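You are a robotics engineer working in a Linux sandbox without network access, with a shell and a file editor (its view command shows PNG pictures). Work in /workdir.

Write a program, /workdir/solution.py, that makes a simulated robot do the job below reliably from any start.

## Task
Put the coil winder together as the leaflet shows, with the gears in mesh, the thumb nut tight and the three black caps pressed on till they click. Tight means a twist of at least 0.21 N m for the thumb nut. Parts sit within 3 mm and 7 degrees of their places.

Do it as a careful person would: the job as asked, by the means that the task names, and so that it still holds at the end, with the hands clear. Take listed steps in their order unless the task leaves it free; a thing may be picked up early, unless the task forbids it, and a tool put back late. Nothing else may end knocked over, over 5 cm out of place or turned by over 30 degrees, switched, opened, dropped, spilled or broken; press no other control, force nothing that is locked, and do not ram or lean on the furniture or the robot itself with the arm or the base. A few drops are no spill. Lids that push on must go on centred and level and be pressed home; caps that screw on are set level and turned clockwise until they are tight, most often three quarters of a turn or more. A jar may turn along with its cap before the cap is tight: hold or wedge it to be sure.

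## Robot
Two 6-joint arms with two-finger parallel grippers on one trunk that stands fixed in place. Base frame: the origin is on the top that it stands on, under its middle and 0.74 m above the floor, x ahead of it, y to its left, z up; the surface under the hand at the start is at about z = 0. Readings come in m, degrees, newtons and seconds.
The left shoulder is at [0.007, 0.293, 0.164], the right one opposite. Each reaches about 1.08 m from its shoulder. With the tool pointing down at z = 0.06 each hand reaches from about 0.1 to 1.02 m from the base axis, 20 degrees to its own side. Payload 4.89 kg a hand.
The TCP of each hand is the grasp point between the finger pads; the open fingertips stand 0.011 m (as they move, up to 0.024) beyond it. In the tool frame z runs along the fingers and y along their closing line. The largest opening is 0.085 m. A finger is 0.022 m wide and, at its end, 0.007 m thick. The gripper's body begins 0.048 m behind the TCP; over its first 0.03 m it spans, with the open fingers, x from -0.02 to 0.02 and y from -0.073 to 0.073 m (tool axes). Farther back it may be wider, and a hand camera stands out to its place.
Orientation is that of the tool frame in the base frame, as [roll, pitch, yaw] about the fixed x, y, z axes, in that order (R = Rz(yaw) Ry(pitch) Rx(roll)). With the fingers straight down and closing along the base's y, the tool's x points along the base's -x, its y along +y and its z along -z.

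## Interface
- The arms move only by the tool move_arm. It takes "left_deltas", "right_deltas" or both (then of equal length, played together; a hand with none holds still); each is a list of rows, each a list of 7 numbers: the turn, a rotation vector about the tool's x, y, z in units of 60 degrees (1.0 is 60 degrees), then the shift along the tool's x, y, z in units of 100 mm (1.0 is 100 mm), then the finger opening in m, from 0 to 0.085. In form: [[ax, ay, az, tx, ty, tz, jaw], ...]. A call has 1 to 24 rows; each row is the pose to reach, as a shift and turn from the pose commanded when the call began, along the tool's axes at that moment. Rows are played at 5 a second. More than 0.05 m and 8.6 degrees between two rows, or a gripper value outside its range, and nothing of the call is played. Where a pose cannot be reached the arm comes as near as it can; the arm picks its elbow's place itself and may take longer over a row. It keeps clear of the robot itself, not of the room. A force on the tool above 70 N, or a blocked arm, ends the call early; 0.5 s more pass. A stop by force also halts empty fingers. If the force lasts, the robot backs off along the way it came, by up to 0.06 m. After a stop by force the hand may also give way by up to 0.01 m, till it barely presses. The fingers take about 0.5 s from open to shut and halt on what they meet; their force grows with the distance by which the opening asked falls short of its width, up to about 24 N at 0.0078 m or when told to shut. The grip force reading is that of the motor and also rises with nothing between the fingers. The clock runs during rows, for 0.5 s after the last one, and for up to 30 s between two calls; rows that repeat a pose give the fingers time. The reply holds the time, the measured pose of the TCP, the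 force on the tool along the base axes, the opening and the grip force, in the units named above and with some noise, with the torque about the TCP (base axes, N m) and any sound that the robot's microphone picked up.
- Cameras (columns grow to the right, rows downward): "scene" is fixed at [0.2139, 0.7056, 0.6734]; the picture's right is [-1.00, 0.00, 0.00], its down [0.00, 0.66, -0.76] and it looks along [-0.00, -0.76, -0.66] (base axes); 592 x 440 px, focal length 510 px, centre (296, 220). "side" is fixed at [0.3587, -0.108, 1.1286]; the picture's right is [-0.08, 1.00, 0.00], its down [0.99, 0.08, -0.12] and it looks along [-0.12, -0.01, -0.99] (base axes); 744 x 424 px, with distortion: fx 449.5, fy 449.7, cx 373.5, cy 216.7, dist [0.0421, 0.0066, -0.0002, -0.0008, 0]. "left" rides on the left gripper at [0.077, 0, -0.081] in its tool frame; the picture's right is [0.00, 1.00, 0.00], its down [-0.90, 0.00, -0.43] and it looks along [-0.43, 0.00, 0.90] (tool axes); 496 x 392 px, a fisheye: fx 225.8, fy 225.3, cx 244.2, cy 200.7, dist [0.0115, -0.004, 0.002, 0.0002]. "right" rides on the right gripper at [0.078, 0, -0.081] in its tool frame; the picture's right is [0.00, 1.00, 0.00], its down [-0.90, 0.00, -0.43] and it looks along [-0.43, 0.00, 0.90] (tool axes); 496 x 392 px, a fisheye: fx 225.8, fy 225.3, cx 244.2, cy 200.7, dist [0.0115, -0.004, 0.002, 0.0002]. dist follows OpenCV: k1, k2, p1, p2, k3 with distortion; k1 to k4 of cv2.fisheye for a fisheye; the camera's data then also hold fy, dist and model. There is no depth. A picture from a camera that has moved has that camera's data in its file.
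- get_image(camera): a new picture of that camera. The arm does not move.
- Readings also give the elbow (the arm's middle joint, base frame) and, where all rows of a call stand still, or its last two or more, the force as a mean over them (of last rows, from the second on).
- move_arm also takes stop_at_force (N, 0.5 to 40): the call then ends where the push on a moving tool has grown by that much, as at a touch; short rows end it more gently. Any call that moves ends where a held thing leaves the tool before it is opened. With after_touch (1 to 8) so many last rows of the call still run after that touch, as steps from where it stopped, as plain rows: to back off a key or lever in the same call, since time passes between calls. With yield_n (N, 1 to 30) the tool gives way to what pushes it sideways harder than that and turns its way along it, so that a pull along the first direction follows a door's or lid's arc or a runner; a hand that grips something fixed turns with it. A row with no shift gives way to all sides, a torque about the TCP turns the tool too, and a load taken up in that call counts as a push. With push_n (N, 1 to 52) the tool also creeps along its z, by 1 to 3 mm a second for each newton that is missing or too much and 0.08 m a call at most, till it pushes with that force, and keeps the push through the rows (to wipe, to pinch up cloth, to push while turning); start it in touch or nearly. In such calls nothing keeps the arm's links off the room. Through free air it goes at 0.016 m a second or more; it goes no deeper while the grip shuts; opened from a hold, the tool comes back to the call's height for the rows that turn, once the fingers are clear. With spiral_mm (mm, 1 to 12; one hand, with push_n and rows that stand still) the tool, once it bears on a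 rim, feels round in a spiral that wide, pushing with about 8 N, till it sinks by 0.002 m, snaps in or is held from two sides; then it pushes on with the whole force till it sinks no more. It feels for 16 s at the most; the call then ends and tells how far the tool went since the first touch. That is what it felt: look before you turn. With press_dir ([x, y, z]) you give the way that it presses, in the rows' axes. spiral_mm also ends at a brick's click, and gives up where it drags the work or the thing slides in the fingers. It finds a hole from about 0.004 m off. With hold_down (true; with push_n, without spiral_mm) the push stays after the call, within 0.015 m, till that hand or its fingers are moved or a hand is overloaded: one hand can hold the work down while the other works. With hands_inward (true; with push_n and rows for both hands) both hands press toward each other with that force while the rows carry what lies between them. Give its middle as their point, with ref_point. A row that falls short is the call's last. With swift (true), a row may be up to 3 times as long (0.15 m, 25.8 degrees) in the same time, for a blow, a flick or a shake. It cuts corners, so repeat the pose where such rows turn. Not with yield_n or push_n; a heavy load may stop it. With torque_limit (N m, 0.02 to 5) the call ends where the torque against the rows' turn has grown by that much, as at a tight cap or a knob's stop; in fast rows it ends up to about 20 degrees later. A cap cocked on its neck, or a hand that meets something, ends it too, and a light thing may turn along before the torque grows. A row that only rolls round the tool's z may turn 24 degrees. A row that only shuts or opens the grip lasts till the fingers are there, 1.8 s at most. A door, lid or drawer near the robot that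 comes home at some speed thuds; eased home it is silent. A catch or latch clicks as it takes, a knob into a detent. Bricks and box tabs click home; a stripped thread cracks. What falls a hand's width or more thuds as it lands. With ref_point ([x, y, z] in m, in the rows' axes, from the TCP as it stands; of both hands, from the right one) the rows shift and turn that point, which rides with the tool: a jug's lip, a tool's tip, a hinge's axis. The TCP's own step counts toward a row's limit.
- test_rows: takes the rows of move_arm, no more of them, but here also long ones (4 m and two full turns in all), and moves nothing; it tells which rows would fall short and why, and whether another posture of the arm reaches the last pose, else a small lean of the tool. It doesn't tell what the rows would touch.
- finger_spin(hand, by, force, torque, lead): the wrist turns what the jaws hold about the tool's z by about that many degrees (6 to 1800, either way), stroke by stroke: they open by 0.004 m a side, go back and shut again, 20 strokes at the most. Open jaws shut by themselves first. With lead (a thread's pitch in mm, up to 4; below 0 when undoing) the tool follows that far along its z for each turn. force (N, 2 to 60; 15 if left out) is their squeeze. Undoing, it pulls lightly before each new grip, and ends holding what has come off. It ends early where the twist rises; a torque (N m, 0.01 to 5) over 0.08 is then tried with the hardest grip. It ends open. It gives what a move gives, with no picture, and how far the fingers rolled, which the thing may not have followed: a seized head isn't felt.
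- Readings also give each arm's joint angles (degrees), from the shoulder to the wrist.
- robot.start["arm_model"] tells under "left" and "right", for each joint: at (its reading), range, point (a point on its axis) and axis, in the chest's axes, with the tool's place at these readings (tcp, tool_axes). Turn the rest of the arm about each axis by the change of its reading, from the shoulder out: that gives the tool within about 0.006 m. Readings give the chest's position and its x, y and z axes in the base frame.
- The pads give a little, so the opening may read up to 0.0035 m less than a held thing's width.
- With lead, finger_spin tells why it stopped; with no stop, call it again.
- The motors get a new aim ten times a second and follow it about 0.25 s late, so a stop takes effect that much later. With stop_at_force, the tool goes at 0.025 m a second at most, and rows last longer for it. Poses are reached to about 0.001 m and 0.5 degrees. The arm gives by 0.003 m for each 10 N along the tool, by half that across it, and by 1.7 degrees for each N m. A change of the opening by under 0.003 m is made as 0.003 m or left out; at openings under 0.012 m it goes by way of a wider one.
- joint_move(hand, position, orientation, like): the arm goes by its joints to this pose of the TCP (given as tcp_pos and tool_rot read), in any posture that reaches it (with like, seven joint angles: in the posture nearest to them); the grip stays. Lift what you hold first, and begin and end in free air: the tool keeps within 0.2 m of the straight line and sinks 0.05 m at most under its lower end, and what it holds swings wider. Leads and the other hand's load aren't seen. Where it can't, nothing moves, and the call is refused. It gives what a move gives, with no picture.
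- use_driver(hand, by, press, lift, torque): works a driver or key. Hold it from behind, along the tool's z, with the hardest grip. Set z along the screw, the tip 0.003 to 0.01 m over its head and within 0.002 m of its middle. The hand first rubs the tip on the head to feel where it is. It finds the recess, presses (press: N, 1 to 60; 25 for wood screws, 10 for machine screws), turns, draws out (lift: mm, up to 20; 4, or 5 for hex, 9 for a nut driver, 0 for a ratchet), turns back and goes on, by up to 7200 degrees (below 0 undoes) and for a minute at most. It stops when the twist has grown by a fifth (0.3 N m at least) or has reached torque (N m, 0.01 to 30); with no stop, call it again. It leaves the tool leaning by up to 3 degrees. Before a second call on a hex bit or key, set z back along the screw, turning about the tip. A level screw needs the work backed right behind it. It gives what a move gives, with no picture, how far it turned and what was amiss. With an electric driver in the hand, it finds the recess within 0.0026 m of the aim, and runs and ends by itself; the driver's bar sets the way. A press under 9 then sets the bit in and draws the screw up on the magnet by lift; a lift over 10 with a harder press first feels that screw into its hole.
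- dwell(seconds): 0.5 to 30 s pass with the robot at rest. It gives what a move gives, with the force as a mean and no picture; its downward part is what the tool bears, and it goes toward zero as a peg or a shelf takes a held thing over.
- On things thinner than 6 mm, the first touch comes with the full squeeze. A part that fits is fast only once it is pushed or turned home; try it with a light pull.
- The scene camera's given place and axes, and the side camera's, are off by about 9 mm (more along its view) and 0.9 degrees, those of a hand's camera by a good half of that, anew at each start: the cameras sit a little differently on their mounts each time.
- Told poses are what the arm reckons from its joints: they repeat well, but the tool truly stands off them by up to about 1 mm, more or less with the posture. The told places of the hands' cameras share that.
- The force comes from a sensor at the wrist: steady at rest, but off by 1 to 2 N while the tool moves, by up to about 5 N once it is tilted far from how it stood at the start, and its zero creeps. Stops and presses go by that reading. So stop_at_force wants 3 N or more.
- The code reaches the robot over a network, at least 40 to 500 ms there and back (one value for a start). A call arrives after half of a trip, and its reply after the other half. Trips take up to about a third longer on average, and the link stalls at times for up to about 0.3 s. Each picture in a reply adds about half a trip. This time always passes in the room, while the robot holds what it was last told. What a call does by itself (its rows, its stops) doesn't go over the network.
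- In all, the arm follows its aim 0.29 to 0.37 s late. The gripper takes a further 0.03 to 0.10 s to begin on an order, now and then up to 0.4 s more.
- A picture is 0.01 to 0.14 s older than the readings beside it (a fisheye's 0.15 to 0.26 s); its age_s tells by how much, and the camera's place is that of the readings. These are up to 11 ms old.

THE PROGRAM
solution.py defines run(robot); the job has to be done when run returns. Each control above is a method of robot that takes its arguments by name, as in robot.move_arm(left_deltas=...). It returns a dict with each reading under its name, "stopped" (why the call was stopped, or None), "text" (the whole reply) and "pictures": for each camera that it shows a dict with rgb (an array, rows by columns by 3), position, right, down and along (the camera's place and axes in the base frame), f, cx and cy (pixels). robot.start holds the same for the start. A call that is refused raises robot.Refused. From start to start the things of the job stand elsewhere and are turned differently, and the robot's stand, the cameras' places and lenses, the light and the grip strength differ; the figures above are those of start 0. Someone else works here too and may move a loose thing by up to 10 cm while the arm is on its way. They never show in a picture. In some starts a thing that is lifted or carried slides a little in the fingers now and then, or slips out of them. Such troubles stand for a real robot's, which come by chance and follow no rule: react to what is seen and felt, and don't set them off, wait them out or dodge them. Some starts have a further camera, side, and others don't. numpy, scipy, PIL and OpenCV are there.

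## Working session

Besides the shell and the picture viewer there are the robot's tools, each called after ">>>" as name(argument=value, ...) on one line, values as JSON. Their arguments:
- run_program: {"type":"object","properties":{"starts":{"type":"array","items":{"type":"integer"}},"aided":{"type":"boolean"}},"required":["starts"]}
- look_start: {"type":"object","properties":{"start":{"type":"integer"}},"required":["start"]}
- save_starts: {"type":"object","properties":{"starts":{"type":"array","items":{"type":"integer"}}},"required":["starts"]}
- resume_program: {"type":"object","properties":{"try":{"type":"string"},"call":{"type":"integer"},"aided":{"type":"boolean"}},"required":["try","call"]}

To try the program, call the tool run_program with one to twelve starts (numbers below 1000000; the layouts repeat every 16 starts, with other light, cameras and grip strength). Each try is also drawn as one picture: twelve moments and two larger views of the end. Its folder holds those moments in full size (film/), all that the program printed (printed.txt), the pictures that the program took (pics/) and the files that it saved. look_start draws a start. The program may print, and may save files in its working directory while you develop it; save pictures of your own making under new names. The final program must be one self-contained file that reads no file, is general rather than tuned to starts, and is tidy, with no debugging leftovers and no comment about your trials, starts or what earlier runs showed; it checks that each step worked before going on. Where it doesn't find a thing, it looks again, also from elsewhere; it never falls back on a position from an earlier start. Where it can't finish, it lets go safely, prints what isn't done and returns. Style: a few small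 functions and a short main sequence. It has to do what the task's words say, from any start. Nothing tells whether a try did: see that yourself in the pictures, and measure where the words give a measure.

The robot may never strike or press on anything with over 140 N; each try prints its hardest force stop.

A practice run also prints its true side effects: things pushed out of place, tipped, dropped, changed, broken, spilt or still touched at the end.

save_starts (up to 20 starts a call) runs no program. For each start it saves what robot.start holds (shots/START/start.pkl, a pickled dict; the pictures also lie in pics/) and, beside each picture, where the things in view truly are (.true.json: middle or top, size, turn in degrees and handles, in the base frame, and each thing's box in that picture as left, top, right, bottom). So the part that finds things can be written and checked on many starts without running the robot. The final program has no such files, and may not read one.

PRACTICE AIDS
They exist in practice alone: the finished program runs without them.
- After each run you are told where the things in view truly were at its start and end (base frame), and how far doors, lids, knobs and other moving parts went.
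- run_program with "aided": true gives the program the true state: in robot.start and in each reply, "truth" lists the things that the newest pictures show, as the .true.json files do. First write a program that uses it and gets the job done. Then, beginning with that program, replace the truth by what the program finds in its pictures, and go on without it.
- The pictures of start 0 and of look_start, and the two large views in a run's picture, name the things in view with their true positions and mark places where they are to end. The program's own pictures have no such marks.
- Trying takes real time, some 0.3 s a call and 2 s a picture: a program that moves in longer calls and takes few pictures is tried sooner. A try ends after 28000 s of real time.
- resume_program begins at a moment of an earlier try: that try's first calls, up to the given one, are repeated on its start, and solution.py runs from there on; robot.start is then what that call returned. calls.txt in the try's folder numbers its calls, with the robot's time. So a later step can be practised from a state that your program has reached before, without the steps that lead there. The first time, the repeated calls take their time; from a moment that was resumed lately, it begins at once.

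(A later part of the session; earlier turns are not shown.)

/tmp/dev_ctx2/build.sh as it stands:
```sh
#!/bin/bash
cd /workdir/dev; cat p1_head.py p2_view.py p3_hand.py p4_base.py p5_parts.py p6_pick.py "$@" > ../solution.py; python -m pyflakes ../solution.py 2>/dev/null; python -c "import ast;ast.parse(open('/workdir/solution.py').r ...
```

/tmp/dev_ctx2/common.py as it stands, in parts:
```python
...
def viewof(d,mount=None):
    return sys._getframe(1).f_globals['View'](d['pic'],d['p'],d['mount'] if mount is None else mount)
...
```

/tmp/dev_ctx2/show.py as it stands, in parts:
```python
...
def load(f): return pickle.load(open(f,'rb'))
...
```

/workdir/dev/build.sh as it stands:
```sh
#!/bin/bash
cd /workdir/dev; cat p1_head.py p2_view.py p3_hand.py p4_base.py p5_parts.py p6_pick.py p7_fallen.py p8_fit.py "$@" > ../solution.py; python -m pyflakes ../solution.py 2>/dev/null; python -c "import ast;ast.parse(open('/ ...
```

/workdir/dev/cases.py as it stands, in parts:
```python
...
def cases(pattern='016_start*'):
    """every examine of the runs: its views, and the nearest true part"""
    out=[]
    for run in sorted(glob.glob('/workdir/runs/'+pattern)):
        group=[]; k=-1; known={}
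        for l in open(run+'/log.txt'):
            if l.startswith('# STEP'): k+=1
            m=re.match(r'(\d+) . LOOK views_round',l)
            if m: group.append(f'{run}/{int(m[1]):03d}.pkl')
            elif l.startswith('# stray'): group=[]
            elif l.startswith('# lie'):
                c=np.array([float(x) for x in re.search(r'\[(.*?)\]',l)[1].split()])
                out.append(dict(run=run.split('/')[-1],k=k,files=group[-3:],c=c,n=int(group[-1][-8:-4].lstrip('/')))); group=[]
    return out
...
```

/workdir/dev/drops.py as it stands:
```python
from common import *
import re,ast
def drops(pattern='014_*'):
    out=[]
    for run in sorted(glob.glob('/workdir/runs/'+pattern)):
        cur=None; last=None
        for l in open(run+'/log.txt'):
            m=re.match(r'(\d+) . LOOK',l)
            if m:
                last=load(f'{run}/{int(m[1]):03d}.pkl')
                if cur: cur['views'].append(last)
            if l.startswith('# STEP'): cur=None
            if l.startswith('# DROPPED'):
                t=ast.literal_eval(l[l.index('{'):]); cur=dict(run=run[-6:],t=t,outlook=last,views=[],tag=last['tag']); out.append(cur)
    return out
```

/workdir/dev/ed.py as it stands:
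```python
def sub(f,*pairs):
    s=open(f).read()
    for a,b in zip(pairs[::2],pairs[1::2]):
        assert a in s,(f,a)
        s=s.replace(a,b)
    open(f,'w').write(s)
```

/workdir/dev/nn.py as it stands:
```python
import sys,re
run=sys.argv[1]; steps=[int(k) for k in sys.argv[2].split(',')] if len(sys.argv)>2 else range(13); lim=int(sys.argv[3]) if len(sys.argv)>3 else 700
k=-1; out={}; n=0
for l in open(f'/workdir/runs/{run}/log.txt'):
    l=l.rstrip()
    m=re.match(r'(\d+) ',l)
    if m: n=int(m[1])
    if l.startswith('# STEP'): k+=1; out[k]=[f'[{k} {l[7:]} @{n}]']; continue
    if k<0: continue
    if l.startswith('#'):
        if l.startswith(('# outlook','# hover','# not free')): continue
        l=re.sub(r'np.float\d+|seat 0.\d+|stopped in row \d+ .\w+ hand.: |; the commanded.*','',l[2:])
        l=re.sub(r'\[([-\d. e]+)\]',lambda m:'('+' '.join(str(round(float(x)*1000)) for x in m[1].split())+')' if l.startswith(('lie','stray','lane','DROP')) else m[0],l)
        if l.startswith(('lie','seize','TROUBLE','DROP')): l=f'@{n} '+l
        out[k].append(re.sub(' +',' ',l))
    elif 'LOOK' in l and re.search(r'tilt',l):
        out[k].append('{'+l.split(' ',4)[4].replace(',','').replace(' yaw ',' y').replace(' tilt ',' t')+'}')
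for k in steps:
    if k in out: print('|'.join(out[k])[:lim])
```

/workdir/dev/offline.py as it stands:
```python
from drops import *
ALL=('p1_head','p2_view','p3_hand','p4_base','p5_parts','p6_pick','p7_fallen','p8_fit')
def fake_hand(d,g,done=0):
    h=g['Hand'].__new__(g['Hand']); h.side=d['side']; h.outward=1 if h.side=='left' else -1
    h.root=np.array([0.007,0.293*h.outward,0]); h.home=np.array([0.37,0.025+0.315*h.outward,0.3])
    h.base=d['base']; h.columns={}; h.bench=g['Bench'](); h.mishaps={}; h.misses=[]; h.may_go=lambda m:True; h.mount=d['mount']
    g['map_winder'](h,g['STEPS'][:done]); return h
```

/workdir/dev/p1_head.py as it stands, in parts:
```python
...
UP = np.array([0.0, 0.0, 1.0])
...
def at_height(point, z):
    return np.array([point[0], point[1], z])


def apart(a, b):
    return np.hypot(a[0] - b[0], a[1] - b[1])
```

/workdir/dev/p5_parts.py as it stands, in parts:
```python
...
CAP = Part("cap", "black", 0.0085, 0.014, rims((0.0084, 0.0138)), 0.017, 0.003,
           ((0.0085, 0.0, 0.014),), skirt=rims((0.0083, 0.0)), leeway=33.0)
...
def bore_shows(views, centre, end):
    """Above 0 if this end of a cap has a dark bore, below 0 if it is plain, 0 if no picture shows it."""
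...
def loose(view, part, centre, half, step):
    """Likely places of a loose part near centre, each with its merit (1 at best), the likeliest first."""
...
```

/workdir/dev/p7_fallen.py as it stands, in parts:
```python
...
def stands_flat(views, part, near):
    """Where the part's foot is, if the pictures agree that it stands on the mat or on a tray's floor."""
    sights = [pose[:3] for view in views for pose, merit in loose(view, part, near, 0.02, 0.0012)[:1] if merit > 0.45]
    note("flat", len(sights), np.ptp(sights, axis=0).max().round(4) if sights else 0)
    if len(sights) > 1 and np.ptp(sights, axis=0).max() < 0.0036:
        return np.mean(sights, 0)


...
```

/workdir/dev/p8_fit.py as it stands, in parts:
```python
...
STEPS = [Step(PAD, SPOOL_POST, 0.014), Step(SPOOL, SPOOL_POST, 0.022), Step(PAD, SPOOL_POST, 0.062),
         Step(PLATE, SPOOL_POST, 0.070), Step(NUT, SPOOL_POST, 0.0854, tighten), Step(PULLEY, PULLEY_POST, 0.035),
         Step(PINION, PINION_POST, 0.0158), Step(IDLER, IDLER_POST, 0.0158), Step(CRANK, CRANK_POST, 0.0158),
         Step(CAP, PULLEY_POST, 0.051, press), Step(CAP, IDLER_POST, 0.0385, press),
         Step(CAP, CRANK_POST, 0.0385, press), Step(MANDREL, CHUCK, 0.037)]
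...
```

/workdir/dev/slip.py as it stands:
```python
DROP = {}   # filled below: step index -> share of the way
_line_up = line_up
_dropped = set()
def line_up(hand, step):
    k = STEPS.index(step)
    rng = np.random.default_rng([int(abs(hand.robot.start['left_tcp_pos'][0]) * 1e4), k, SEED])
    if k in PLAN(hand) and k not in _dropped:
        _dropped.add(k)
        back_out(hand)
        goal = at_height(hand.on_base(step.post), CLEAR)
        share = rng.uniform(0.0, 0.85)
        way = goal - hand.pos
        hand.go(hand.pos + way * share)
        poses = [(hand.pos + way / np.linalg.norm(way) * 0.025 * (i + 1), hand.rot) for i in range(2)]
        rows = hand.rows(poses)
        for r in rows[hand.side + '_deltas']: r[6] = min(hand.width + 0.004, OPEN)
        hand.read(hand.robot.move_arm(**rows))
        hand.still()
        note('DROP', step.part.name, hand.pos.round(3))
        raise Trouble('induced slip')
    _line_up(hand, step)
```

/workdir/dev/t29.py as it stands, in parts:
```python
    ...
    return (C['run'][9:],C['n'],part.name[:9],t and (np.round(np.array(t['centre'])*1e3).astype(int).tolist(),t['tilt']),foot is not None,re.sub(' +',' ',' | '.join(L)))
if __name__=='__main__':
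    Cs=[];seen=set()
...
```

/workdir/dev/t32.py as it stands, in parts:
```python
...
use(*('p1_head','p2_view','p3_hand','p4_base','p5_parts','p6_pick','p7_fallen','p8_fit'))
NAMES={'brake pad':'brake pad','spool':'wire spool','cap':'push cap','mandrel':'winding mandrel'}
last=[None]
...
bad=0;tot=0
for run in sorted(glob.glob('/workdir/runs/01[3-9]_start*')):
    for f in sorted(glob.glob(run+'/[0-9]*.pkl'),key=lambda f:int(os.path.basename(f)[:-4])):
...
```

```bash
cd /workdir/dev; cat > t34.py <<'EOF'
from offline import *
import re
from multiprocessing import Pool
use(*ALL)
def note(*a): pass
def groups(pattern):
    for run in sorted(glob.glob('/workdir/runs/'+pattern)):
        group=[]
        for l in open(run+'/log.txt'):
            m=re.match(r'(\d+) . LOOK views_round',l)
            if m: group.append(f'{run}/{int(m[1]):03d}.pkl')
            elif l.startswith('# stray'): group=[]
            elif l.startswith(('# lie','# flat')) and group: yield group[-3:]; group=[]
def one(files):
    ds=[load(f) for f in files]
    if ds[0]['tag']!='cap': return
    mid=np.mean([d['p'] for d in ds],0)
    ts=[t for d in ds for t in d['truth'] if t['name']=='push cap' and t['centre'][2]<0.03]
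    t=min(ts,key=lambda t:apart(t['centre'],mid),default=None)
    if not t or apart(t['centre'],mid)>0.03: return
    out=[];P=[]
    for d in ds:
        v=viewof(d); c=np.array(t['centre'])
        s=loose(v,CAP,c,0.02,0.0012)[:1]
        out.append((round(s[0][1],2) if s else None, round(bore_shows([v],c,UP),2)))
        if s: P.append(s[0][0][:3]-at_height(c,c[2]-0.007))
    return files[0][14:],t['tilt'],(np.array(t['centre'])*1e3).round().tolist(),out,(np.array(P)*1e3).round(1).tolist()
if __name__=='__main__':
    R=[r for r in Pool(2).map(one,list(groups('01[69]_start*'))) if r]
    seen=set()
    for r in sorted(R,key=lambda r:r[1]):
        if (r[0][:11],*r[2]) in seen: continue
        seen.add((r[0][:11],*r[2])); print(re.sub(r'np.float\d+|[()\]]|\.0\b','',' '.join(map(str,r))))
EOF
time python t34.py | cut -c1-190
```

```text
016_start10/3107.pkl 0 [399, -275, 7 [0.58, -0.37, 0.56, -0.38, 0.67, -0.37 [[1.1, 0.7, -0, [-0, -1.2, -0, [1.8, -1.4, -0
016_start10/3734.pkl 0 [397, -275, 7 [0.62, -0.34, 0.62, -0.39, 0.68, -0.36 [[1.6, 1.5, -0, [0.3, -0.2, -0, [1.8, -0.4, -0
016_start10/3809.pkl 0 [405, -252, 7 [0.52, -0.32, 0.64, -0.4, 0.7, -0.36 [[0.9, 1.4, -0, [0, -0.7, -0, [1.7, -0.7, -0
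016_start10/4251.pkl 0 [271, -189, 11 [0.72, -0.34, 0.62, -0.36 [[3, -0.3, -0, [1.6, -0.4, -0
016_start7/1232.pkl 0 [296, -196, 11 [0.64, -0.35, 0.55, -0.38, 0.55, -0.35 [[-2.1, -1.4, -0, [-0.1, -0.5, -0, [-0.4, -1.5, -0
016_start7/1317.pkl 0 [360, -205, 11 [0.63, -0.34, 0.69, -0.38, 0.51, -0.3 [[-1.8, -0.5, -0, [0.8, -0.3, -0, [-0.4, -0.1, -0
016_start7/1847.pkl 0 [474, -325, 7 [0.6, -0.35, 0.53, -0.38, 0.59, -0.37 [[0.1, 2, -0, [-1.8, 0.1, -0, [0.2, -0.5, -0
016_start7/2171.pkl 0 [475, -325, 7 [0.56, -0.35, 0.54, -0.37, 0.47, -0.38 [[0.1, 2, -0, [-1.8, 0.1, -0, [-0.2, 0.3, -0
016_start7/2310.pkl 0 [473, -325, 7 [0.59, -0.36, 0.58, -0.36, 0.49, -0.38 [[-0.5, 1.7, -0, [-2.8, -0.1, -0, [-0.1, -1.1, -0
016_start7/2751.pkl 0 [476, -325, 7 [0.58, -0.36, 0.56, -0.35, 0.52, -0.39 [[-0.2, 1.3, -0, [-2, -0.4, -0, [-0.7, -0.5, -0
016_start7/3126.pkl 0 [480, -325, 7 [0.61, -0.37, 0.6, -0.36, 0.51, -0.39 [[-0.1, 1.7, -0, [-2.1, 0.6, -0, [-0.4, -0, -0
016_start7/3629.pkl 0 [476, -301, 7 [0.53, -0.37, 0.6, -0.33, 0.62, -0.4 [[-0.7, 1.8, -0, [-2.9, -0.1, -0, [-1.1, -0.3, -0
016_start7/3942.pkl 0 [475, -301, 7 [0.6, -0.34, 0.58, -0.36, 0.48, -0.4 [[-0.3, 2, -0, [-2.4, 0.2, -0, [-0.6, -0.2, -0
019_start1/106.pkl 0 [375, -219, 11 [0.62, -0.34, 0.53, -0.34, 0.45, -0.29 [[-0.4, 1.5, -0, [-1.7, -1.2, -0, [1.2, -1.3, -0
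019_start1/157.pkl 0 [362, -247, 11 [0.63, -0.3, 0.73, -0.31, 0.55, -0.35 [[0, 2.2, -0, [-0.9, -1, -0, [1.3, -0.9, -0
019_start1/296.pkl 0 [504, -177, 7 [0.67, -0.33, 0.62, -0.3, 0.61, -0.37 [[0.2, 1, -0, [-1.4, -1.2, -0, [1.5, -0.4, -0
019_start1/421.pkl 0 [311, -231, 11 [0.48, -0.32, 0.52, -0.33 [[-0.2, -0.6, -0, [1.2, -0.5, -0
019_start5/089.pkl 0 [449, -320, 11 [0.62, -0.27, 0.6, -0.26, 0.47, -0.38 [[0.2, 2, -0, [-2.1, -0.7, -0, [0.1, -0.5, -0
019_start5/142.pkl 0 [479, -305, 11 [0.6, -0.3, 0.53, -0.25, 0.46, -0.39 [[-0.1, 1.7, -0, [-1.8, -0.7, -0, [-0, -0.8, -0
019_start5/202.pkl 0 [301, -300, 7 [0.5, -0.34, 0.55, -0.32, 0.59, -0.37 [[0.9, 2.2, -0, [-0.7, -0.3, -0, [1, -0.5, -0
019_start5/322.pkl 0 [302, -300, 7 [0.46, -0.34, 0.6, -0.32, 0.4, -0.33 [[0.5, 2.2, -0, [-1.1, -0.1, -0, [0.3, -0, -0
019_start5/682.pkl 0 [302, -299, 7 [0.45, -0.34, 0.46, -0.29, 0.48, -0.32 [[0.2, 1.3, -0, [-0.3, -0.7, -0, [0.2, -1.1, -0
019_start8/107.pkl 0 [321, -156, 7 [0.51, -0.37, 0.64, -0.35, 0.62, -0.34 [[0, 1.3, -0, [-0.7, -0.6, -0, [1.4, -0.2, -0
019_start8/157.pkl 0 [377, -266, 11 [0.68, -0.28, 0.54, -0.34, 0.61, -0.31 [[0.3, 1.5, -0, [-0.2, -0.2, -0, [1.4, -0.5, -0
019_start8/249.pkl 0 [427, -150, 7 [0.49, -0.38, 0.69, -0.42 [[-0.6, 0.3, -0, [0.6, 0.3, -0
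019_start8/304.pkl 0 [425, -150, 7 [0.59, -0.34, 0.46, -0.34, 0.55, -0.36 [[0.4, 1, -0, [-0.1, -0.7, -0, [0.7, -0.9, -0
019_start8/365.pkl 0 [426, -150, 7 [0.66, -0.36, 0.56, -0.35, 0.63, -0.36 [[-1.3, 0.6, -0, [-0.9, -0.4, -0, [-0.1, -1, -0
019_start8/667.pkl 0 [425, -149, 7 [0.6, -0.36, 0.66, -0.33, 0.69, -0.36 [[-0.1, -0.7, -0, [-1.2, -1.2, -0, [0.9, -1.2, -0
016_start10/4855.pkl 17 [310, -253, 14 [0.5, -0.26, 0.33, -0.35, 0.57, -0.27 [[1, -0.7, -3, [1.3, -1.5, -7, [-0.3, -0.7, -3
016_start10/4896.pkl 18 [305, -253, 14 [0.51, -0.24, 0.33, -0.35, 0.5, -0.21 [[0.9, -0.4, -3, [-1.4, -2.1, -3, [-0.1, -1.3, -3
016_start10/4980.pkl 18 [305, -251, 14 [0.4, -0.38, 0.28, -0.28, 0.48, -0.24 [[0.7, -0.9, -3, [-2.5, -2.2, -3, [-0.5, -1.6, -3
016_start10/5023.pkl 18 [305, -252, 14 [0.44, -0.31, 0.27, -0.35, 0.47, -0.23 [[0.9, -0.7, -3, [-1.6, -1.4, -3, [-0.5, -1.5, -3
016_start10/5066.pkl 18 [303, -253, 14 [0.4, -0.23, 0.29, -0.35, 0.46, -0.28 [[1.5, 0.1, -3, [-1.1, -1.3, -3, [0.1, -0.8, -3
016_start10/5104.pkl 18 [303, -252, 14 [0.44, -0.32, 0.49, -0.34, 0.43, -0.18 [[1.3, -0.5, -3, [2, -0.3, -3, [0.6, -1.3, -3
016_start10/5147.pkl 19 [303, -251, 14 [0.48, -0.3, 0.31, -0.33, 0.33, -0.18 [[1, -0.9, -3, [-2.8, -1.7, -3, [0.7, -2.2, -3
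016_start10/3072.pkl 90 [348, -7, 8 [0.35, -0.37, 0.33, -0.66, 0.53, -0.72 [[3, 0.5, -1, [-1.1, -4, -1, [1.5, 0.5, -1
016_start10/3140.pkl 90 [404, -277, 8 [0.33, -0.21, 0.33, -0.43, 0.41, -0.39 [[1.3, -1.6, -1, [1.7, -1.9, -1, [1.1, -2.6, -1
016_start10/3178.pkl 90 [401, -250, 8 [0.27, -0.4, 0.36, -0.39, 0.42, -0.37 [[0.6, 0.5, -1, [2.8, -0.9, -1, [6, -3.3, -1
016_start10/3213.pkl 90 [398, -274, 8 [0.48, -0.46, 0.3, -0.46, 0.43, -0.28 [[1, 0.1, -1, [3.5, -0.8, -1, [3.3, -3.8, -1
016_start10/3246.pkl 90 [390, -272, 8 [0.42, -0.37, 0.44, -0.4, 0.36, -0.21 [[1.9, -0.9, -1, [-0.1, -1.8, -1, [2.8, 0.2, -1
016_start10/3378.pkl 90 [400, -269, 8 [0.51, -0.4, 0.31, -0.32, 0.4, -0.13 [[1.3, -1.3, -1, [3.5, -0.2, -1, [3.4, 1.2, -1
016_start10/3662.pkl 90 [405, -271, 8 [0.29, -0.2, 0.54, -0.48, 0.37, -0.29 [[0.8, -0.8, -1, [1.6, -0.6, -1, [-0, -2.9, -1
016_start10/3699.pkl 90 [408, -252, 8 [0.28, -0.26, 0.34, -0.41, 0.49, -0.27 [[1.7, -1.8, -1, [1.2, -3.1, -1, [0.7, -2.5, -1
016_start10/3843.pkl 90 [406, -278, 8 [0.27, -0.19, 0.39, -0.42, 0.39, -0.44 [[1.7, -0.3, -1, [-0.4, -1.3, -1, [-0, -2.5, -1
016_start10/3877.pkl 90 [404, -251, 8 [0.28, -0.21, 0.29, -0.48, 0.48, -0.42 [[1.2, 2.7, -1, [0.8, -1.9, -1, [-0.2, -0.7, -1
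016_start10/4186.pkl 90 [394, -271, 8 [0.19, -0.24, 0.51, -0.49, 0.3, -0.34 [[1.9, -0.8, -1, [1.8, -2.2, -1, [-0.7, -2.8, -1
016_start10/4216.pkl 90 [406, -252, 8 [0.28, -0.24, 0.39, -0.54, 0.41, -0.33 [[1.1, 0.4, -1, [0.5, -2.6, -1, [-0.3, -1.4, -1
016_start10/4513.pkl 90 [467, -256, 8 [0.4, -0.46, 0.39, -0.34, 0.62, -0.66 [[3.6, -1, -1, [3.1, -2.9, -1, [2.1, 0.4, -1
016_start10/4593.pkl 90 [367, -281, 8 [0.41, -0.41, 0.41, -0.45, None, -0.43 [[1.7, -1.8, -1, [0.1, -2.9, -1
016_start10/4669.pkl 90 [366, -282, 8 [0.36, -0.41, 0.14, -0.43, None, -0.34 [[2.4, -2, -1, [-10.9, 20.8, -1
016_start10/4717.pkl 90 [338, -271, 8 [0.28, -0.24, 0.36, -0.53, None, -0.53 [[-2.9, -2.3, 3, [-0.2, -1.7, -1
016_start10/5197.pkl 90 [354, -274, 8 [0.3, -0.44, 0.35, -0.5, 0.24, -0.56 [[15.9, 7.4, 3, [3.9, 1.4, -1, [14.9, 3, -1
016_start10/5281.pkl 90 [370, -270, 8 [0.22, -0.45, 0.28, -0.53, 0.31, -0.56 [[0.9, 3, 3, [-17.1, -5, -1, [0.9, -0.9, -1
016_start12/1835.pkl 90 [344, -78, 8 [0.41, -0.37, 0.3, -0.28, 0.29, -0.47 [[-1.2, -1, -1, [-1.7, -3.7, 3, [-1.4, -1.4, -1
016_start12/1867.pkl 90 [401, -124, 8 [0.41, -0.38, 0.4, -0.25, 0.36, -0.48 [[0.5, -0.1, -1, [-1.8, -1.6, -1, [-0.3, 0.5, -1
016_start7/1746.pkl 90 [479, -324, 8 [0.26, -0.18, 0.47, -0.31, 0.41, -0.56 [[0.1, 1, -1, [-0.3, -0.2, -1, [-2.2, -2.2, -1
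016_start7/1779.pkl 90 [473, -328, 8 [0.54, -0.37, 0.32, -0.08, 0.38, -0.32 [[-0.2, -0.3, -1, [-1.6, -1.3, -1, [1.1, -3.1, -1
016_start7/1812.pkl 90 [475, -325, 8 [0.42, -0.38, 0.32, -0.13, 0.36, -0.58 [[-0.5, 0.5, -1, [-2.7, -0.5, -1, [1, 0.6, -1
016_start7/1880.pkl 90 [481, -326, 8 [0.32, -0.13, 0.42, -0.21, 0.32, -0.57 [[-1.5, 0.7, -1, [-1, 0.7, -1, [0.6, -1.4, -1
016_start7/2061.pkl 90 [507, -225, 8 [0.25, -0.25, 0.29, -0.25, 0.36, -0.6 [[-0.9, 2.1, -1, [-1.7, -1.2, -1, [-2, -3, -1
016_start7/2098.pkl 90 [502, -226, 8 [0.45, -0.43, 0.28, -0.13, 0.33, -0.62 [[-0.4, 1.1, -1, [-2.4, -0.4, -1, [1.9, -3.2, -1
016_start7/2131.pkl 90 [472, -321, 8 [0.4, -0.38, 0.21, -0.27, 0.48, -0.69 [[2.2, 0.8, -1, [-2.9, -1.6, -1, [0.3, -0.4, -1
016_start7/2204.pkl 90 [480, -324, 8 [0.25, -0.17, 0.42, -0.26, 0.32, -0.6 [[-1.7, -0.2, -1, [-1.2, -0.3, -1, [0.1, -2.8, -1
016_start7/2239.pkl 90 [508, -226, 8 [0.26, -0.22, 0.35, -0.19, 0.26, -0.64 [[-2, 2.3, -1, [-3.3, -0.3, -1, [-3.4, -2, -1
016_start7/2275.pkl 90 [501, -224, 8 [0.47, -0.43, 0.23, -0.11, 0.31, -0.41 [[-0.5, 0.5, -1, [-2.4, -0.1, -1, [1.6, 0.3, -1
016_start7/2343.pkl 90 [480, -325, 8 [0.22, -0.15, 0.41, -0.22, 0.28, -0.59 [[-0.6, 1, -1, [-0.6, 0.1, -1, [0.7, -2.5, -1
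016_start7/2381.pkl 90 [505, -225, 8 [0.27, -0.19, 0.35, -0.22, 0.33, -0.6 [[-0.9, -0.3, -1, [-1.6, -1.1, -1, [-0.1, -2.7, -1
016_start7/2417.pkl 90 [501, -225, 8 [0.47, -0.43, 0.37, -0.14, 0.41, -0.53 [[-0.1, 0.5, -1, [-2.5, -0.9, -1, [2.3, -1.3, -1
016_start7/2711.pkl 90 [466, -324, 8 [0.45, -0.33, 0.23, -0.24, 0.39, -0.62 [[2.9, 0.2, -1, [-1.8, -2.2, -1, [0.3, 0.7, -1
016_start7/2784.pkl 90 [481, -325, 8 [0.35, -0.15, 0.42, -0.24, 0.28, -0.66 [[-0.5, 1.9, -1, [-1, 0, -1, [-2.8, -2.8, -1
016_start7/2855.pkl 90 [502, -225, 8 [0.43, -0.39, 0.34, -0.12, 0.29, -0.61 [[-0.9, 1, -1, [-3.7, -0.9, -1, [1.2, -3, -1
016_start7/2956.pkl 90 [474, -321, 8 [0.27, -0.28, 0.51, -0.42, 0.34, -0.14 [[-2.6, -2.2, -1, [-0.7, -0.8, -1, [-2.7, -1.6, -1
016_start7/2991.pkl 90 [473, -325, 8 [0.43, -0.34, 0.37, -0.17, 0.31, -0.32 [[-0.6, -0.9, -1, [-2.7, -0.9, -1, [0.2, -0.4, -1
016_start7/3059.pkl 90 [469, -326, 8 [0.38, -0.2, 0.54, -0.31, 0.42, -0.46 [[1.3, 3.4, -1, [0.5, 0.8, -1, [-0.9, -1.8, -1
016_start7/3093.pkl 90 [508, -225, 8 [0.32, -0.19, 0.34, -0.28, 0.35, -0.56 [[0.1, 1.2, -1, [-0.1, -1.1, -1, [-2.2, -2.7, -1
016_start7/3518.pkl 90 [479, -327, 8 [0.34, -0.17, 0.36, -0.75, 0.37, -0.33 [[-1.2, -0.2, -1, [-2.6, -1.7, -1, [-2.2, -2.2, -1
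016_start7/3556.pkl 90 [477, -300, 8 [0.42, -0.36, 0.31, -0.08, 0.33, -0.63 [[-0.8, 1.2, -1, [-3.9, 2, -1, [-0, 0.8, -1
016_start7/3589.pkl 90 [474, -295, 8 [0.39, -0.36, 0.3, -0.28, 0.57, -0.71 [[2.1, 1.5, -1, [-2.7, -0.2, -1, [-0.5, 0.5, -1
016_start7/3662.pkl 90 [481, -301, 8 [0.3, -0.2, 0.32, -0.23, 0.33, -0.55 [[-1.5, 0.9, -1, [-0.3, 0.2, -1, [0.2, -2.8, -1
016_start7/3696.pkl 90 [482, -301, 8 [0.25, -0.18, 0.32, -0.2, 0.3, -0.64 [[-2, 0.4, -1, [-0.7, 0.3, -1, [-3.4, -1.3, -1
016_start7/3835.pkl 90 [483, -300, 8 [0.37, -0.22, 0.29, -0.68, 0.38, -0.3 [[-1.7, -0, -1, [-0.2, -3, -1, [-1.4, -2.4, -1
016_start7/3870.pkl 90 [473, -300, 8 [None, -0.3, 0.28, -0.14, 0.27, -0.76 [[-3.1, 0.3, -1, [-0.2, 2, -1
016_start7/3903.pkl 90 [472, -295, 8 [0.4, -0.38, 0.33, -0.3, 0.54, -0.73 [[2.5, 1.4, -1, [-2.6, 0, -1, [-0.5, -0.1, -1
016_start7/3975.pkl 90 [483, -301, 8 [0.29, -0.22, 0.41, -0.23, 0.23, -0.68 [[-0.1, 1.5, -1, [-2, 0.3, -1, [-0.3, -2, -1
019_start1/191.pkl 90 [505, -174, 8 [0.38, -0.3, 0.29, -0.27, 0.58, -0.6 [[2, 1.8, -1, [-2.4, -1.3, -1, [-1, -0.8, -1
019_start1/262.pkl 90 [496, -173, 8 [0.28, -0.3, 0.27, -0.23, 0.47, -0.46 [[2.1, 1.1, -1, [-1.4, -4.6, -1, [1.2, -1.4, -1
016_start10/3413.pkl 180 [400, -275, 7 [None, 0.41, None, 0.57, None, 0.54 [
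016_start10/3446.pkl 180 [390, -275, 7 [None, 0.44, None, 0.56, None, 0.55 [
016_start10/3629.pkl 180 [410, -253, 7 [None, 0.42, None, 0.53, None, 0.5 [
016_start10/3945.pkl 180 [389, -274, 7 [None, 0.47, None, 0.57, None, 0.55 [
016_start10/3977.pkl 180 [406, -253, 7 [None, 0.39, None, 0.55, None, 0.54 [
016_start10/4086.pkl 180 [407, -253, 7 [None, 0.46, None, 0.55, None, 0.5 [
016_start10/4151.pkl 180 [406, -252, 7 [None, 0.41, None, 0.56, None, 0.52 [
016_start7/1707.pkl 180 [501, -225, 7 [None, 0.53, None, 0.57, None, 0.57 [
016_start7/3024.pkl 180 [480, -333, 7 [None, 0.5, None, 0.51, None, 0.55 [
real	0m4.568s
user	0m8.313s
sys	0m0.258s
```

```bash
cd /workdir/dev; python - <<'EOF'
from ed import sub
sub('p7_fallen.py','if merit > 0.45]\n    note("flat"','if merit > 0.44]\n    note("flat"','np.ptp(sights, axis=0).max() < 0.0036','np.ptp(sights, axis=0).max() < 0.0045')
EOF
cat > plan.py <<'EOF'
SEED = 3
BUDGET = 450
STEPS[:] = [STEPS[i] for i in (6, 12)]
def PLAN(hand):
    return (1,)
_find_base = find_base
def find_base(hand):
    if hand.side == 'right': _find_base(hand)
EOF
./build.sh spy.py slip.py plan.py
```

```text
(no output)
```

>>> run_program(starts=[1,5,9], aided=true)

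```text
start 1: the program ran to its end; ended at 721 s after 450 calls; force stops 0; side effects: none; picture: runs/020_start1/film.png
truly, at the start (base frame, m): brake pad middle [0.237, 0.361, 0.008], turned -59.0 degrees; brake pad middle [0.411, 0.362, 0.008], turned -59.0 degrees; wire spool middle [0.363, 0.432, 0.024], turned -59.0 degrees; pressure plate middle [0.348, 0.323, 0.008], turned -59.0 degrees; guide pulley middle [0.284, 0.284, 0.011], turned -59.0 degrees; chuck pinion middle [0.243, -0.249, 0.022], turned -80.0 degrees; idler gear middle [0.264, -0.336, 0.014], turned -80.0 degrees; crank gear middle [0.395, -0.302, 0.023], turned -80.0 degrees; winding mandrel middle [0.47, -0.026, 0.032], turned -87.0 degrees; thumb nut middle [0.296, 0.397, 0.012], turned -59.0 degrees; push cap middle [0.311, -0.231, 0.011], turned -80.0 degrees; push cap middle [0.316, -0.286, 0.011], turned -80.0 degrees; push cap middle [0.375, -0.219, 0.011], turned -80.0 degrees; leaflet middle [0.636, 0.129, 0.133], turned -84.0 degrees; small carton middle [0.707, 0.46, 0.045], turned -84.0 degrees; mandrel holder middle [0.47, -0.026, 0.009], turned -87.0 degrees
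truly, at the end (base frame, m): brake pad middle [0.237, 0.361, 0.008], turned -59.0 degrees; brake pad middle [0.411, 0.362, 0.008], turned -59.0 degrees; wire spool middle [0.363, 0.432, 0.024], turned -59.0 degrees; pressure plate middle [0.348, 0.323, 0.008], turned -59.0 degrees; guide pulley middle [0.284, 0.284, 0.011], turned -59.0 degrees; chuck pinion middle [0.327, 0.014, 0.034], turned -34.0 degrees; idler gear middle [0.264, -0.336, 0.014], turned -80.0 degrees; crank gear middle [0.395, -0.302, 0.023], turned -80.0 degrees; winding mandrel middle [0.341, -0.028, 0.021], turned 155.0 degrees; thumb nut middle [0.296, 0.397, 0.012], turned -59.0 degrees; push cap middle [0.503, -0.178, 0.007], turned -68.0 degrees; push cap middle [0.316, -0.286, 0.011], turned -80.0 degrees; push cap middle [0.489, -0.163, 0.008], turned -45.0 degrees; mandrel holder middle [0.47, -0.026, 0.009], turned -87.0 degrees; gear tray middle [0.326, -0.284, 0.008], turned -80.0 degrees; spool parts tray middle [0.324, 0.361, 0.008], turned -59.0 degrees
mandrel: induced slip
mandrel: the fingers did not get hold of it
mandrel: the fingers did not get hold of it
BUDGET

start 5: the program ran to its end; ended at 266 s after 154 calls; force stops 0; side effects: none; picture: runs/020_start5/film.png
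truly, at the start (base frame, m): brake pad middle [0.222, 0.274, 0.008], turned -63.0 degrees; brake pad middle [0.397, 0.26, 0.008], turned -63.0 degrees; wire spool middle [0.354, 0.334, 0.024], turned -63.0 degrees; pressure plate middle [0.33, 0.227, 0.008], turned -63.0 degrees; guide pulley middle [0.263, 0.193, 0.011], turned -63.0 degrees; chuck pinion middle [0.409, -0.308, 0.022], turned -91.0 degrees; idler gear middle [0.412, -0.398, 0.014], turned -91.0 degrees; crank gear middle [0.547, -0.391, 0.023], turned -91.0 degrees; winding mandrel middle [0.441, -0.166, 0.032], turned -56.0 degrees; thumb nut middle [0.285, 0.305, 0.012], turned -63.0 degrees; push cap middle [0.479, -0.305, 0.011], turned -91.0 degrees; push cap middle [0.473, -0.36, 0.011], turned -91.0 degrees; push cap middle [0.544, -0.306, 0.011], turned -91.0 degrees; mandrel holder middle [0.441, -0.166, 0.009], turned -56.0 degrees; gear tray middle [0.483, -0.36, 0.008], turned -91.0 degrees; leaflet middle [0.642, 0.003, 0.133], turned -84.0 degrees
truly, at the end (base frame, m): brake pad middle [0.222, 0.274, 0.008], turned -63.0 degrees; brake pad middle [0.397, 0.26, 0.008], turned -63.0 degrees; wire spool middle [0.354, 0.334, 0.024], turned -63.0 degrees; pressure plate middle [0.33, 0.227, 0.008], turned -63.0 degrees; guide pulley middle [0.263, 0.193, 0.011], turned -63.0 degrees; chuck pinion middle [0.327, -0.086, 0.034], turned -20.0 degrees; idler gear middle [0.412, -0.398, 0.014], turned -91.0 degrees; crank gear middle [0.547, -0.391, 0.023], turned -91.0 degrees; winding mandrel middle [0.327, -0.086, 0.065], turned -11.0 degrees; thumb nut middle [0.285, 0.305, 0.012], turned -63.0 degrees; push cap middle [0.479, -0.305, 0.011], turned -91.0 degrees; push cap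 middle [0.473, -0.36, 0.011], turned -91.0 degrees; push cap middle [0.544, -0.306, 0.011], turned -91.0 degrees; spool parts tray middle [0.31, 0.267, 0.008], turned -63.0 degrees; mandrel holder middle [0.441, -0.166, 0.009], turned -56.0 degrees; gear tray middle [0.483, -0.36, 0.008], turned -91.0 degrees
mandrel: induced slip

start 9: the program ran to its end; ended at 226 s after 122 calls; force stops 0; side effects: none; picture: runs/020_start9/film.png
truly, at the start (base frame, m): brake pad middle [0.246, 0.416, 0.008], turned -110.0 degrees; brake pad middle [0.355, 0.279, 0.008], turned -110.0 degrees; wire spool middle [0.38, 0.36, 0.024], turned -110.0 degrees; pressure plate middle [0.285, 0.305, 0.008], turned -110.0 degrees; guide pulley middle [0.214, 0.331, 0.011], turned -110.0 degrees; chuck pinion middle [0.3, -0.252, 0.022], turned -91.0 degrees; idler gear middle [0.303, -0.342, 0.014], turned -91.0 degrees; crank gear middle [0.438, -0.336, 0.023], turned -91.0 degrees; winding mandrel middle [0.447, 0.045, 0.032], turned -64.0 degrees; thumb nut middle [0.311, 0.391, 0.012], turned -110.0 degrees; push cap middle [0.37, -0.249, 0.011], turned -91.0 degrees; push cap middle [0.364, -0.304, 0.011], turned -91.0 degrees; push cap middle [0.435, -0.25, 0.011], turned -91.0 degrees; small carton middle [0.707, 0.46, 0.045], turned -84.0 degrees; leaflet middle [0.661, -0.067, 0.133], turned -90.0 degrees; mandrel holder middle [0.447, 0.045, 0.009], turned -64.0 degrees
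truly, at the end (base frame, m): brake pad middle [0.246, 0.416, 0.008], turned -110.0 degrees; brake pad middle [0.355, 0.279, 0.008], turned -110.0 degrees; wire spool middle [0.38, 0.36, 0.024], turned -110.0 degrees; pressure plate middle [0.285, 0.305, 0.008], turned -110.0 degrees; guide pulley middle [0.214, 0.331, 0.011], turned -110.0 degrees; chuck pinion middle [0.327, 0.014, 0.034], turned -36.0 degrees; idler gear middle [0.303, -0.342, 0.014], turned -91.0 degrees; crank gear middle [0.438, -0.336, 0.023], turned -92.0 degrees; winding mandrel middle [0.327, 0.014, 0.065], turned -163.0 degrees; thumb nut middle [0.311, 0.391, 0.012], turned -110.0 degrees; push cap middle [0.37, -0.249, 0.011], turned -91.0 degrees; push cap middle [0.364, -0.304, 0.011], turned -91.0 degrees; push cap middle [0.435, -0.25, 0.011], turned -92.0 degrees; gear tray middle [0.374, -0.304, 0.008], turned -91.0 degrees; spool parts tray middle [0.3, 0.347, 0.008], turned -110.0 degrees; leaflet middle [0.661, -0.067, 0.133], turned -90.0 degrees
mandrel: induced slip
```

```bash
cd /workdir/dev; for s in 1 5 9; do python nn.py 020_start$s 1 2600; echo; done
```

```text
[1 mandrel @61]|@78 DROP mandrel (303 20 134)|@78 TROUBLE mandrel induced slip|{winding mandrel [341 -28 21] y155.0 t90}|on post 0.0|on post 0.0|stray (343 -2 12) 0.8|@115 lie (347 -30 30) tilt 117 to 75 merit 0.27|stray (337 -75 12) 0.87|@145 lie (367 -98 13) tilt 89 to -158 merit 0.51|@145 seize 22 -16.0 slant 73 drawback 1.44|@151 TROUBLE mandrel the fingers did not get hold of it|on post 0.0|on post 0.0|stray (375 -93 12) 0.81|@189 lie (346 -102 -4) tilt 67 to -1 merit 0.4|@189 seize 179 0.0 slant 67 drawback 1.98|@195 TROUBLE mandrel the fingers did not get hold of it|on post 0.0|on post 0.0|stray (374 -220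 12) 1.0|@232 lie (376 -220 4) tilt 176 to -35 merit 0.53|@232 seize 115 -8.0 slant 169 drawback 1.18|lane (500 -175 0) -45 -0.03 (-24000 0 60000)|{push cap [495 -168 8] y47.0 t90}|@267 lie (495 -168 5) tilt 177 to -155 merit 0.51|@267 seize 25 -24.0 slant 153 drawback 1.08|lane (500 -175 0) -45 -0.03 (-24000 0 60000)|{push cap [489 -165 8] y-45.0 t90}|@302 lie (489 -164 6) tilt 176 to -28 merit 0.5|@302 seize 152 -24.0 slant 152 drawback 1.07|lane (525 -300 0) 45 0.01 (-24000 0 60000)|{push cap [513 -313 8] y-135.0 t90}|@346 lie (514 -314 4) tilt 180 to 178 merit 0.52|@346 seize 28 -24.0 slant 156 drawback 1.1|lane (500 -175 0) -45 -0.03 (-24000 0 60000)|{push cap [489 -164 8] y-44.0 t90}|@381 lie (489 -165 6) tilt 173 to -68 merit 0.52|@381 seize 112 -24.0 slant 149 drawback 1.05|lane (500 -175 0) -45 -0.03 (-24000 0 59000)|stray (311 -233 12) 1.0|{push cap [489 -163 8] y-45.0 t90}|@416 lie (312 -231 5) tilt 177 to 74 merit 0.57|@416 seize 74 -8.0 slant 175 drawback 1.16|lane (500 -175 0) -45 -0.03 (-24000 0 60000)

[1 mandrel @41]|@58 DROP mandrel (346 -100 134)|@58 TROUBLE mandrel induced slip|{winding mandrel [412 -99 7] y-53.0 t90}|on post 0.0|on post 0.0|stray (407 -107 12) 0.79|@95 lie (407 -103 6) tilt 88 to -145 merit 0.52|@95 seize 35 -8.0 slant 80 drawback 0.58|lane (300 -300 0) -75 -0.136 (-24000 0 0)|{winding mandrel [296 -287 7] y-164.0 t90}|@127 lie (295 -280 5) tilt 89 to -74 merit 0.65|@127 seize 106 -16.0 slant 73 drawback 0.29|foot 0.0423 |{winding mandrel [327 -86 65] y-11.0 t0}|on post 1.0

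[1 mandrel @41]|@58 DROP mandrel (380 28 135)|@58 TROUBLE mandrel induced slip|{winding mandrel [415 2 7] y-17.0 t90}|on post 0.0|on post 0.0|stray (415 10 12) 0.83|@95 lie (417 9 6) tilt 90 to -107 merit 0.7|@95 seize 58 -24.0 slant 66 drawback 0.84|foot 0.0389 |{winding mandrel [327 14 65] y-163.0 t0}|on post 0.95
```

```bash
cd /workdir/dev; cat > plan.py <<'EOF'
SEED = 4
BUDGET = 800
STEPS[:] = [STEPS[i] for i in (6, 7, 8, 10, 11)]
def PLAN(hand):
    return (0, 1, 2, 3, 4)
_find_base = find_base
def find_base(hand):
    if hand.side == 'right': _find_base(hand)
EOF
./build.sh spy.py slip.py plan.py
```

```text
(no output)
```

>>> run_program(starts=[2,4,11], aided=true)

```text
start 2: the program ran to its end; ended at 1352 s after 800 calls; force stops 0; side effects: win cap2 is still touched; picture: runs/021_start2/film.png
truly, at the start (base frame, m): brake pad middle [0.248, 0.35, 0.008], turned -91.0 degrees; brake pad middle [0.396, 0.256, 0.008], turned -91.0 degrees; wire spool middle [0.393, 0.341, 0.024], turned -91.0 degrees; pressure plate middle [0.321, 0.258, 0.008], turned -91.0 degrees; guide pulley middle [0.246, 0.26, 0.011], turned -91.0 degrees; chuck pinion middle [0.241, -0.242, 0.022], turned -92.0 degrees; idler gear middle [0.244, -0.332, 0.014], turned -92.0 degrees; crank gear middle [0.379, -0.326, 0.023], turned -92.0 degrees; winding mandrel middle [0.433, -0.121, 0.032], turned -92.0 degrees; thumb nut middle [0.318, 0.348, 0.012], turned -91.0 degrees; push cap middle [0.312, -0.239, 0.011], turned -92.0 degrees; push cap middle [0.305, -0.294, 0.011], turned -92.0 degrees; push cap middle [0.377, -0.241, 0.011], turned -92.0 degrees; leaflet middle [0.618, -0.077, 0.133], turned -89.0 degrees; small carton middle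 [0.657, 0.41, 0.045], turned -84.0 degrees; mandrel holder middle [0.433, -0.121, 0.009], turned -92.0 degrees
truly, at the end (base frame, m): brake pad middle [0.248, 0.35, 0.008], turned -91.0 degrees; brake pad middle [0.396, 0.256, 0.008], turned -91.0 degrees; wire spool middle [0.393, 0.341, 0.024], turned -91.0 degrees; pressure plate middle [0.321, 0.258, 0.008], turned -91.0 degrees; guide pulley middle [0.246, 0.26, 0.011], turned -91.0 degrees; chuck pinion middle [0.277, -0.036, 0.034], turned -62.0 degrees; idler gear middle [0.277, -0.066, 0.026], turned 86.0 degrees; crank gear middle [0.277, -0.111, 0.035], turned -82.0 degrees; winding mandrel middle [0.433, -0.121, 0.032], turned -92.0 degrees; thumb nut middle [0.318, 0.348, 0.012], turned -91.0 degrees; push cap middle [0.277, -0.111, 0.045], turned -110.0 degrees; push cap middle [0.245, -0.348, 0.011], turned -84.0 degrees; push cap middle [0.277, -0.066, 0.065], turned -121.0 degrees; mandrel holder middle [0.433, -0.121, 0.009], turned -92.0 degrees; gear tray middle [0.315, -0.294, 0.008], turned -91.0 degrees; spool parts tray middle [0.322, 0.303, 0.008], turned -91.0 degrees
chuck pinion: induced slip
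idler gear: induced slip
crank gear: induced slip
crank gear: the fingers met something beside it
crank gear: the fingers did not get hold of it
cap: induced slip
cap: the fingers did not get hold of it
BUDGET

start 4: the program ran to its end; ended at 1130 s after 800 calls; force stops 0; side effects: none; picture: runs/021_start4/film.png
truly, at the start (base frame, m): brake pad middle [0.234, 0.424, 0.008], turned -105.0 degrees; brake pad middle [0.356, 0.298, 0.008], turned -105.0 degrees; wire spool middle [0.373, 0.382, 0.024], turned -105.0 degrees; pressure plate middle [0.284, 0.318, 0.008], turned -105.0 degrees; guide pulley middle [0.211, 0.337, 0.011], turned -105.0 degrees; chuck pinion middle [0.21, -0.266, 0.022], turned -75.0 degrees; idler gear middle [0.238, -0.351, 0.014], turned -75.0 degrees; crank gear middle [0.366, -0.307, 0.023], turned -75.0 degrees; winding mandrel middle [0.439, -0.099, 0.032], turned -63.0 degrees; thumb nut middle [0.302, 0.406, 0.012], turned -105.0 degrees; push cap middle [0.277, -0.243, 0.011], turned -75.0 degrees; push cap middle [0.286, -0.297, 0.011], turned -75.0 degrees; push cap middle [0.339, -0.226, 0.011], turned -75.0 degrees; leaflet middle [0.68, 0.12, 0.133], turned -90.0 degrees; spool parts tray middle [0.295, 0.361, 0.008], turned -105.0 degrees; mandrel holder middle [0.439, -0.099, 0.009], turned -63.0 degrees
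truly, at the end (base frame, m): brake pad middle [0.234, 0.424, 0.008], turned -105.0 degrees; brake pad middle [0.356, 0.298, 0.008], turned -105.0 degrees; wire spool middle [0.373, 0.382, 0.024], turned -105.0 degrees; pressure plate middle [0.284, 0.318, 0.008], turned -105.0 degrees; guide pulley middle [0.211, 0.337, 0.011], turned -105.0 degrees; chuck pinion middle [0.327, 0.014, 0.034], turned -148.0 degrees; idler gear middle [0.327, -0.016, 0.026], turned -119.0 degrees; crank gear middle [0.327, -0.061, 0.035], turned -90.0 degrees; winding mandrel middle [0.437, -0.092, 0.032], turned -69.0 degrees; thumb nut middle [0.302, 0.406, 0.012], turned -105.0 degrees; push cap middle [0.484, -0.247, 0.007], turned -63.0 degrees; push cap middle [0.288, -0.451, 0.011], turned -158.0 degrees; push cap middle [0.327, -0.017, 0.044], turned -106.0 degrees; mandrel holder middle [0.438, -0.094, 0.009], turned -69.0 degrees; gear tray middle [0.399, -0.36, 0.008], turned -90.0 degrees; spool parts tray middle [0.295, 0.361, 0.008], turned -105.0 degrees
chuck pinion: induced slip
idler gear: induced slip
crank gear: induced slip
cap: induced slip
cap: induced slip
cap: the fingers did not get hold of it
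BUDGET

start 11: the program ran to its end; ended at 1382 s after 719 calls; force stops 0; side effects: none; picture: runs/021_start11/film.png
truly, at the start (base frame, m): brake pad middle [0.2, 0.368, 0.008], turned -76.0 degrees; brake pad middle [0.368, 0.318, 0.008], turned -76.0 degrees; wire spool middle [0.342, 0.399, 0.024], turned -76.0 degrees; pressure plate middle [0.295, 0.299, 0.008], turned -76.0 degrees; guide pulley middle [0.223, 0.281, 0.011], turned -76.0 degrees; chuck pinion middle [0.41, -0.206, 0.022], turned -112.0 degrees; idler gear middle [0.381, -0.291, 0.014], turned -112.0 degrees; crank gear middle [0.509, -0.334, 0.023], turned -112.0 degrees; winding mandrel middle [0.443, -0.015, 0.032], turned -56.0 degrees; thumb nut middle [0.268, 0.385, 0.012], turned -76.0 degrees; push cap middle [0.477, -0.228, 0.011], turned -112.0 degrees; push cap middle [0.452, -0.277, 0.011], turned -112.0 degrees; push cap middle [0.537, -0.253, 0.011], turned -112.0 degrees; small carton middle [0.707, 0.46, 0.045], turned -84.0 degrees; mandrel holder middle [0.443, -0.015, 0.009], turned -56.0 degrees; gear tray middle [0.461, -0.281, 0.008], turned -112.0 degrees
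truly, at the end (base frame, m): brake pad middle [0.2, 0.368, 0.008], turned -76.0 degrees; brake pad middle [0.368, 0.318, 0.008], turned -76.0 degrees; wire spool middle [0.342, 0.399, 0.024], turned -76.0 degrees; pressure plate middle [0.295, 0.299, 0.008], turned -76.0 degrees; guide pulley middle [0.223, 0.281, 0.011], turned -76.0 degrees; chuck pinion middle [0.327, 0.014, 0.034], turned -14.0 degrees; idler gear middle [0.327, -0.017, 0.026], turned 132.0 degrees; crank gear middle [0.327, -0.061, 0.035], turned -85.0 degrees; winding mandrel middle [0.443, -0.015, 0.032], turned -56.0 degrees; thumb nut middle [0.268, 0.385, 0.012], turned -76.0 degrees; push cap middle [0.327, -0.017, 0.044], turned -47.0 degrees; push cap middle [0.396, -0.162, 0.011], turned -106.0 degrees; push cap middle [0.327, -0.061, 0.044], turned -37.0 degrees; spool parts tray middle [0.284, 0.343, 0.008], turned -76.0 degrees; gear tray middle [0.461, -0.282, 0.008], turned -112.0 degrees; leaflet middle [0.635, 0.139, 0.133], turned -84.0 degrees
chuck pinion: induced slip
idler gear: induced slip
crank gear: induced slip
cap: induced slip
cap: the fingers met something beside it
cap: the fingers met something beside it
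cap: the fingers met something beside it
cap: the fingers met something beside it
cap: induced slip
```

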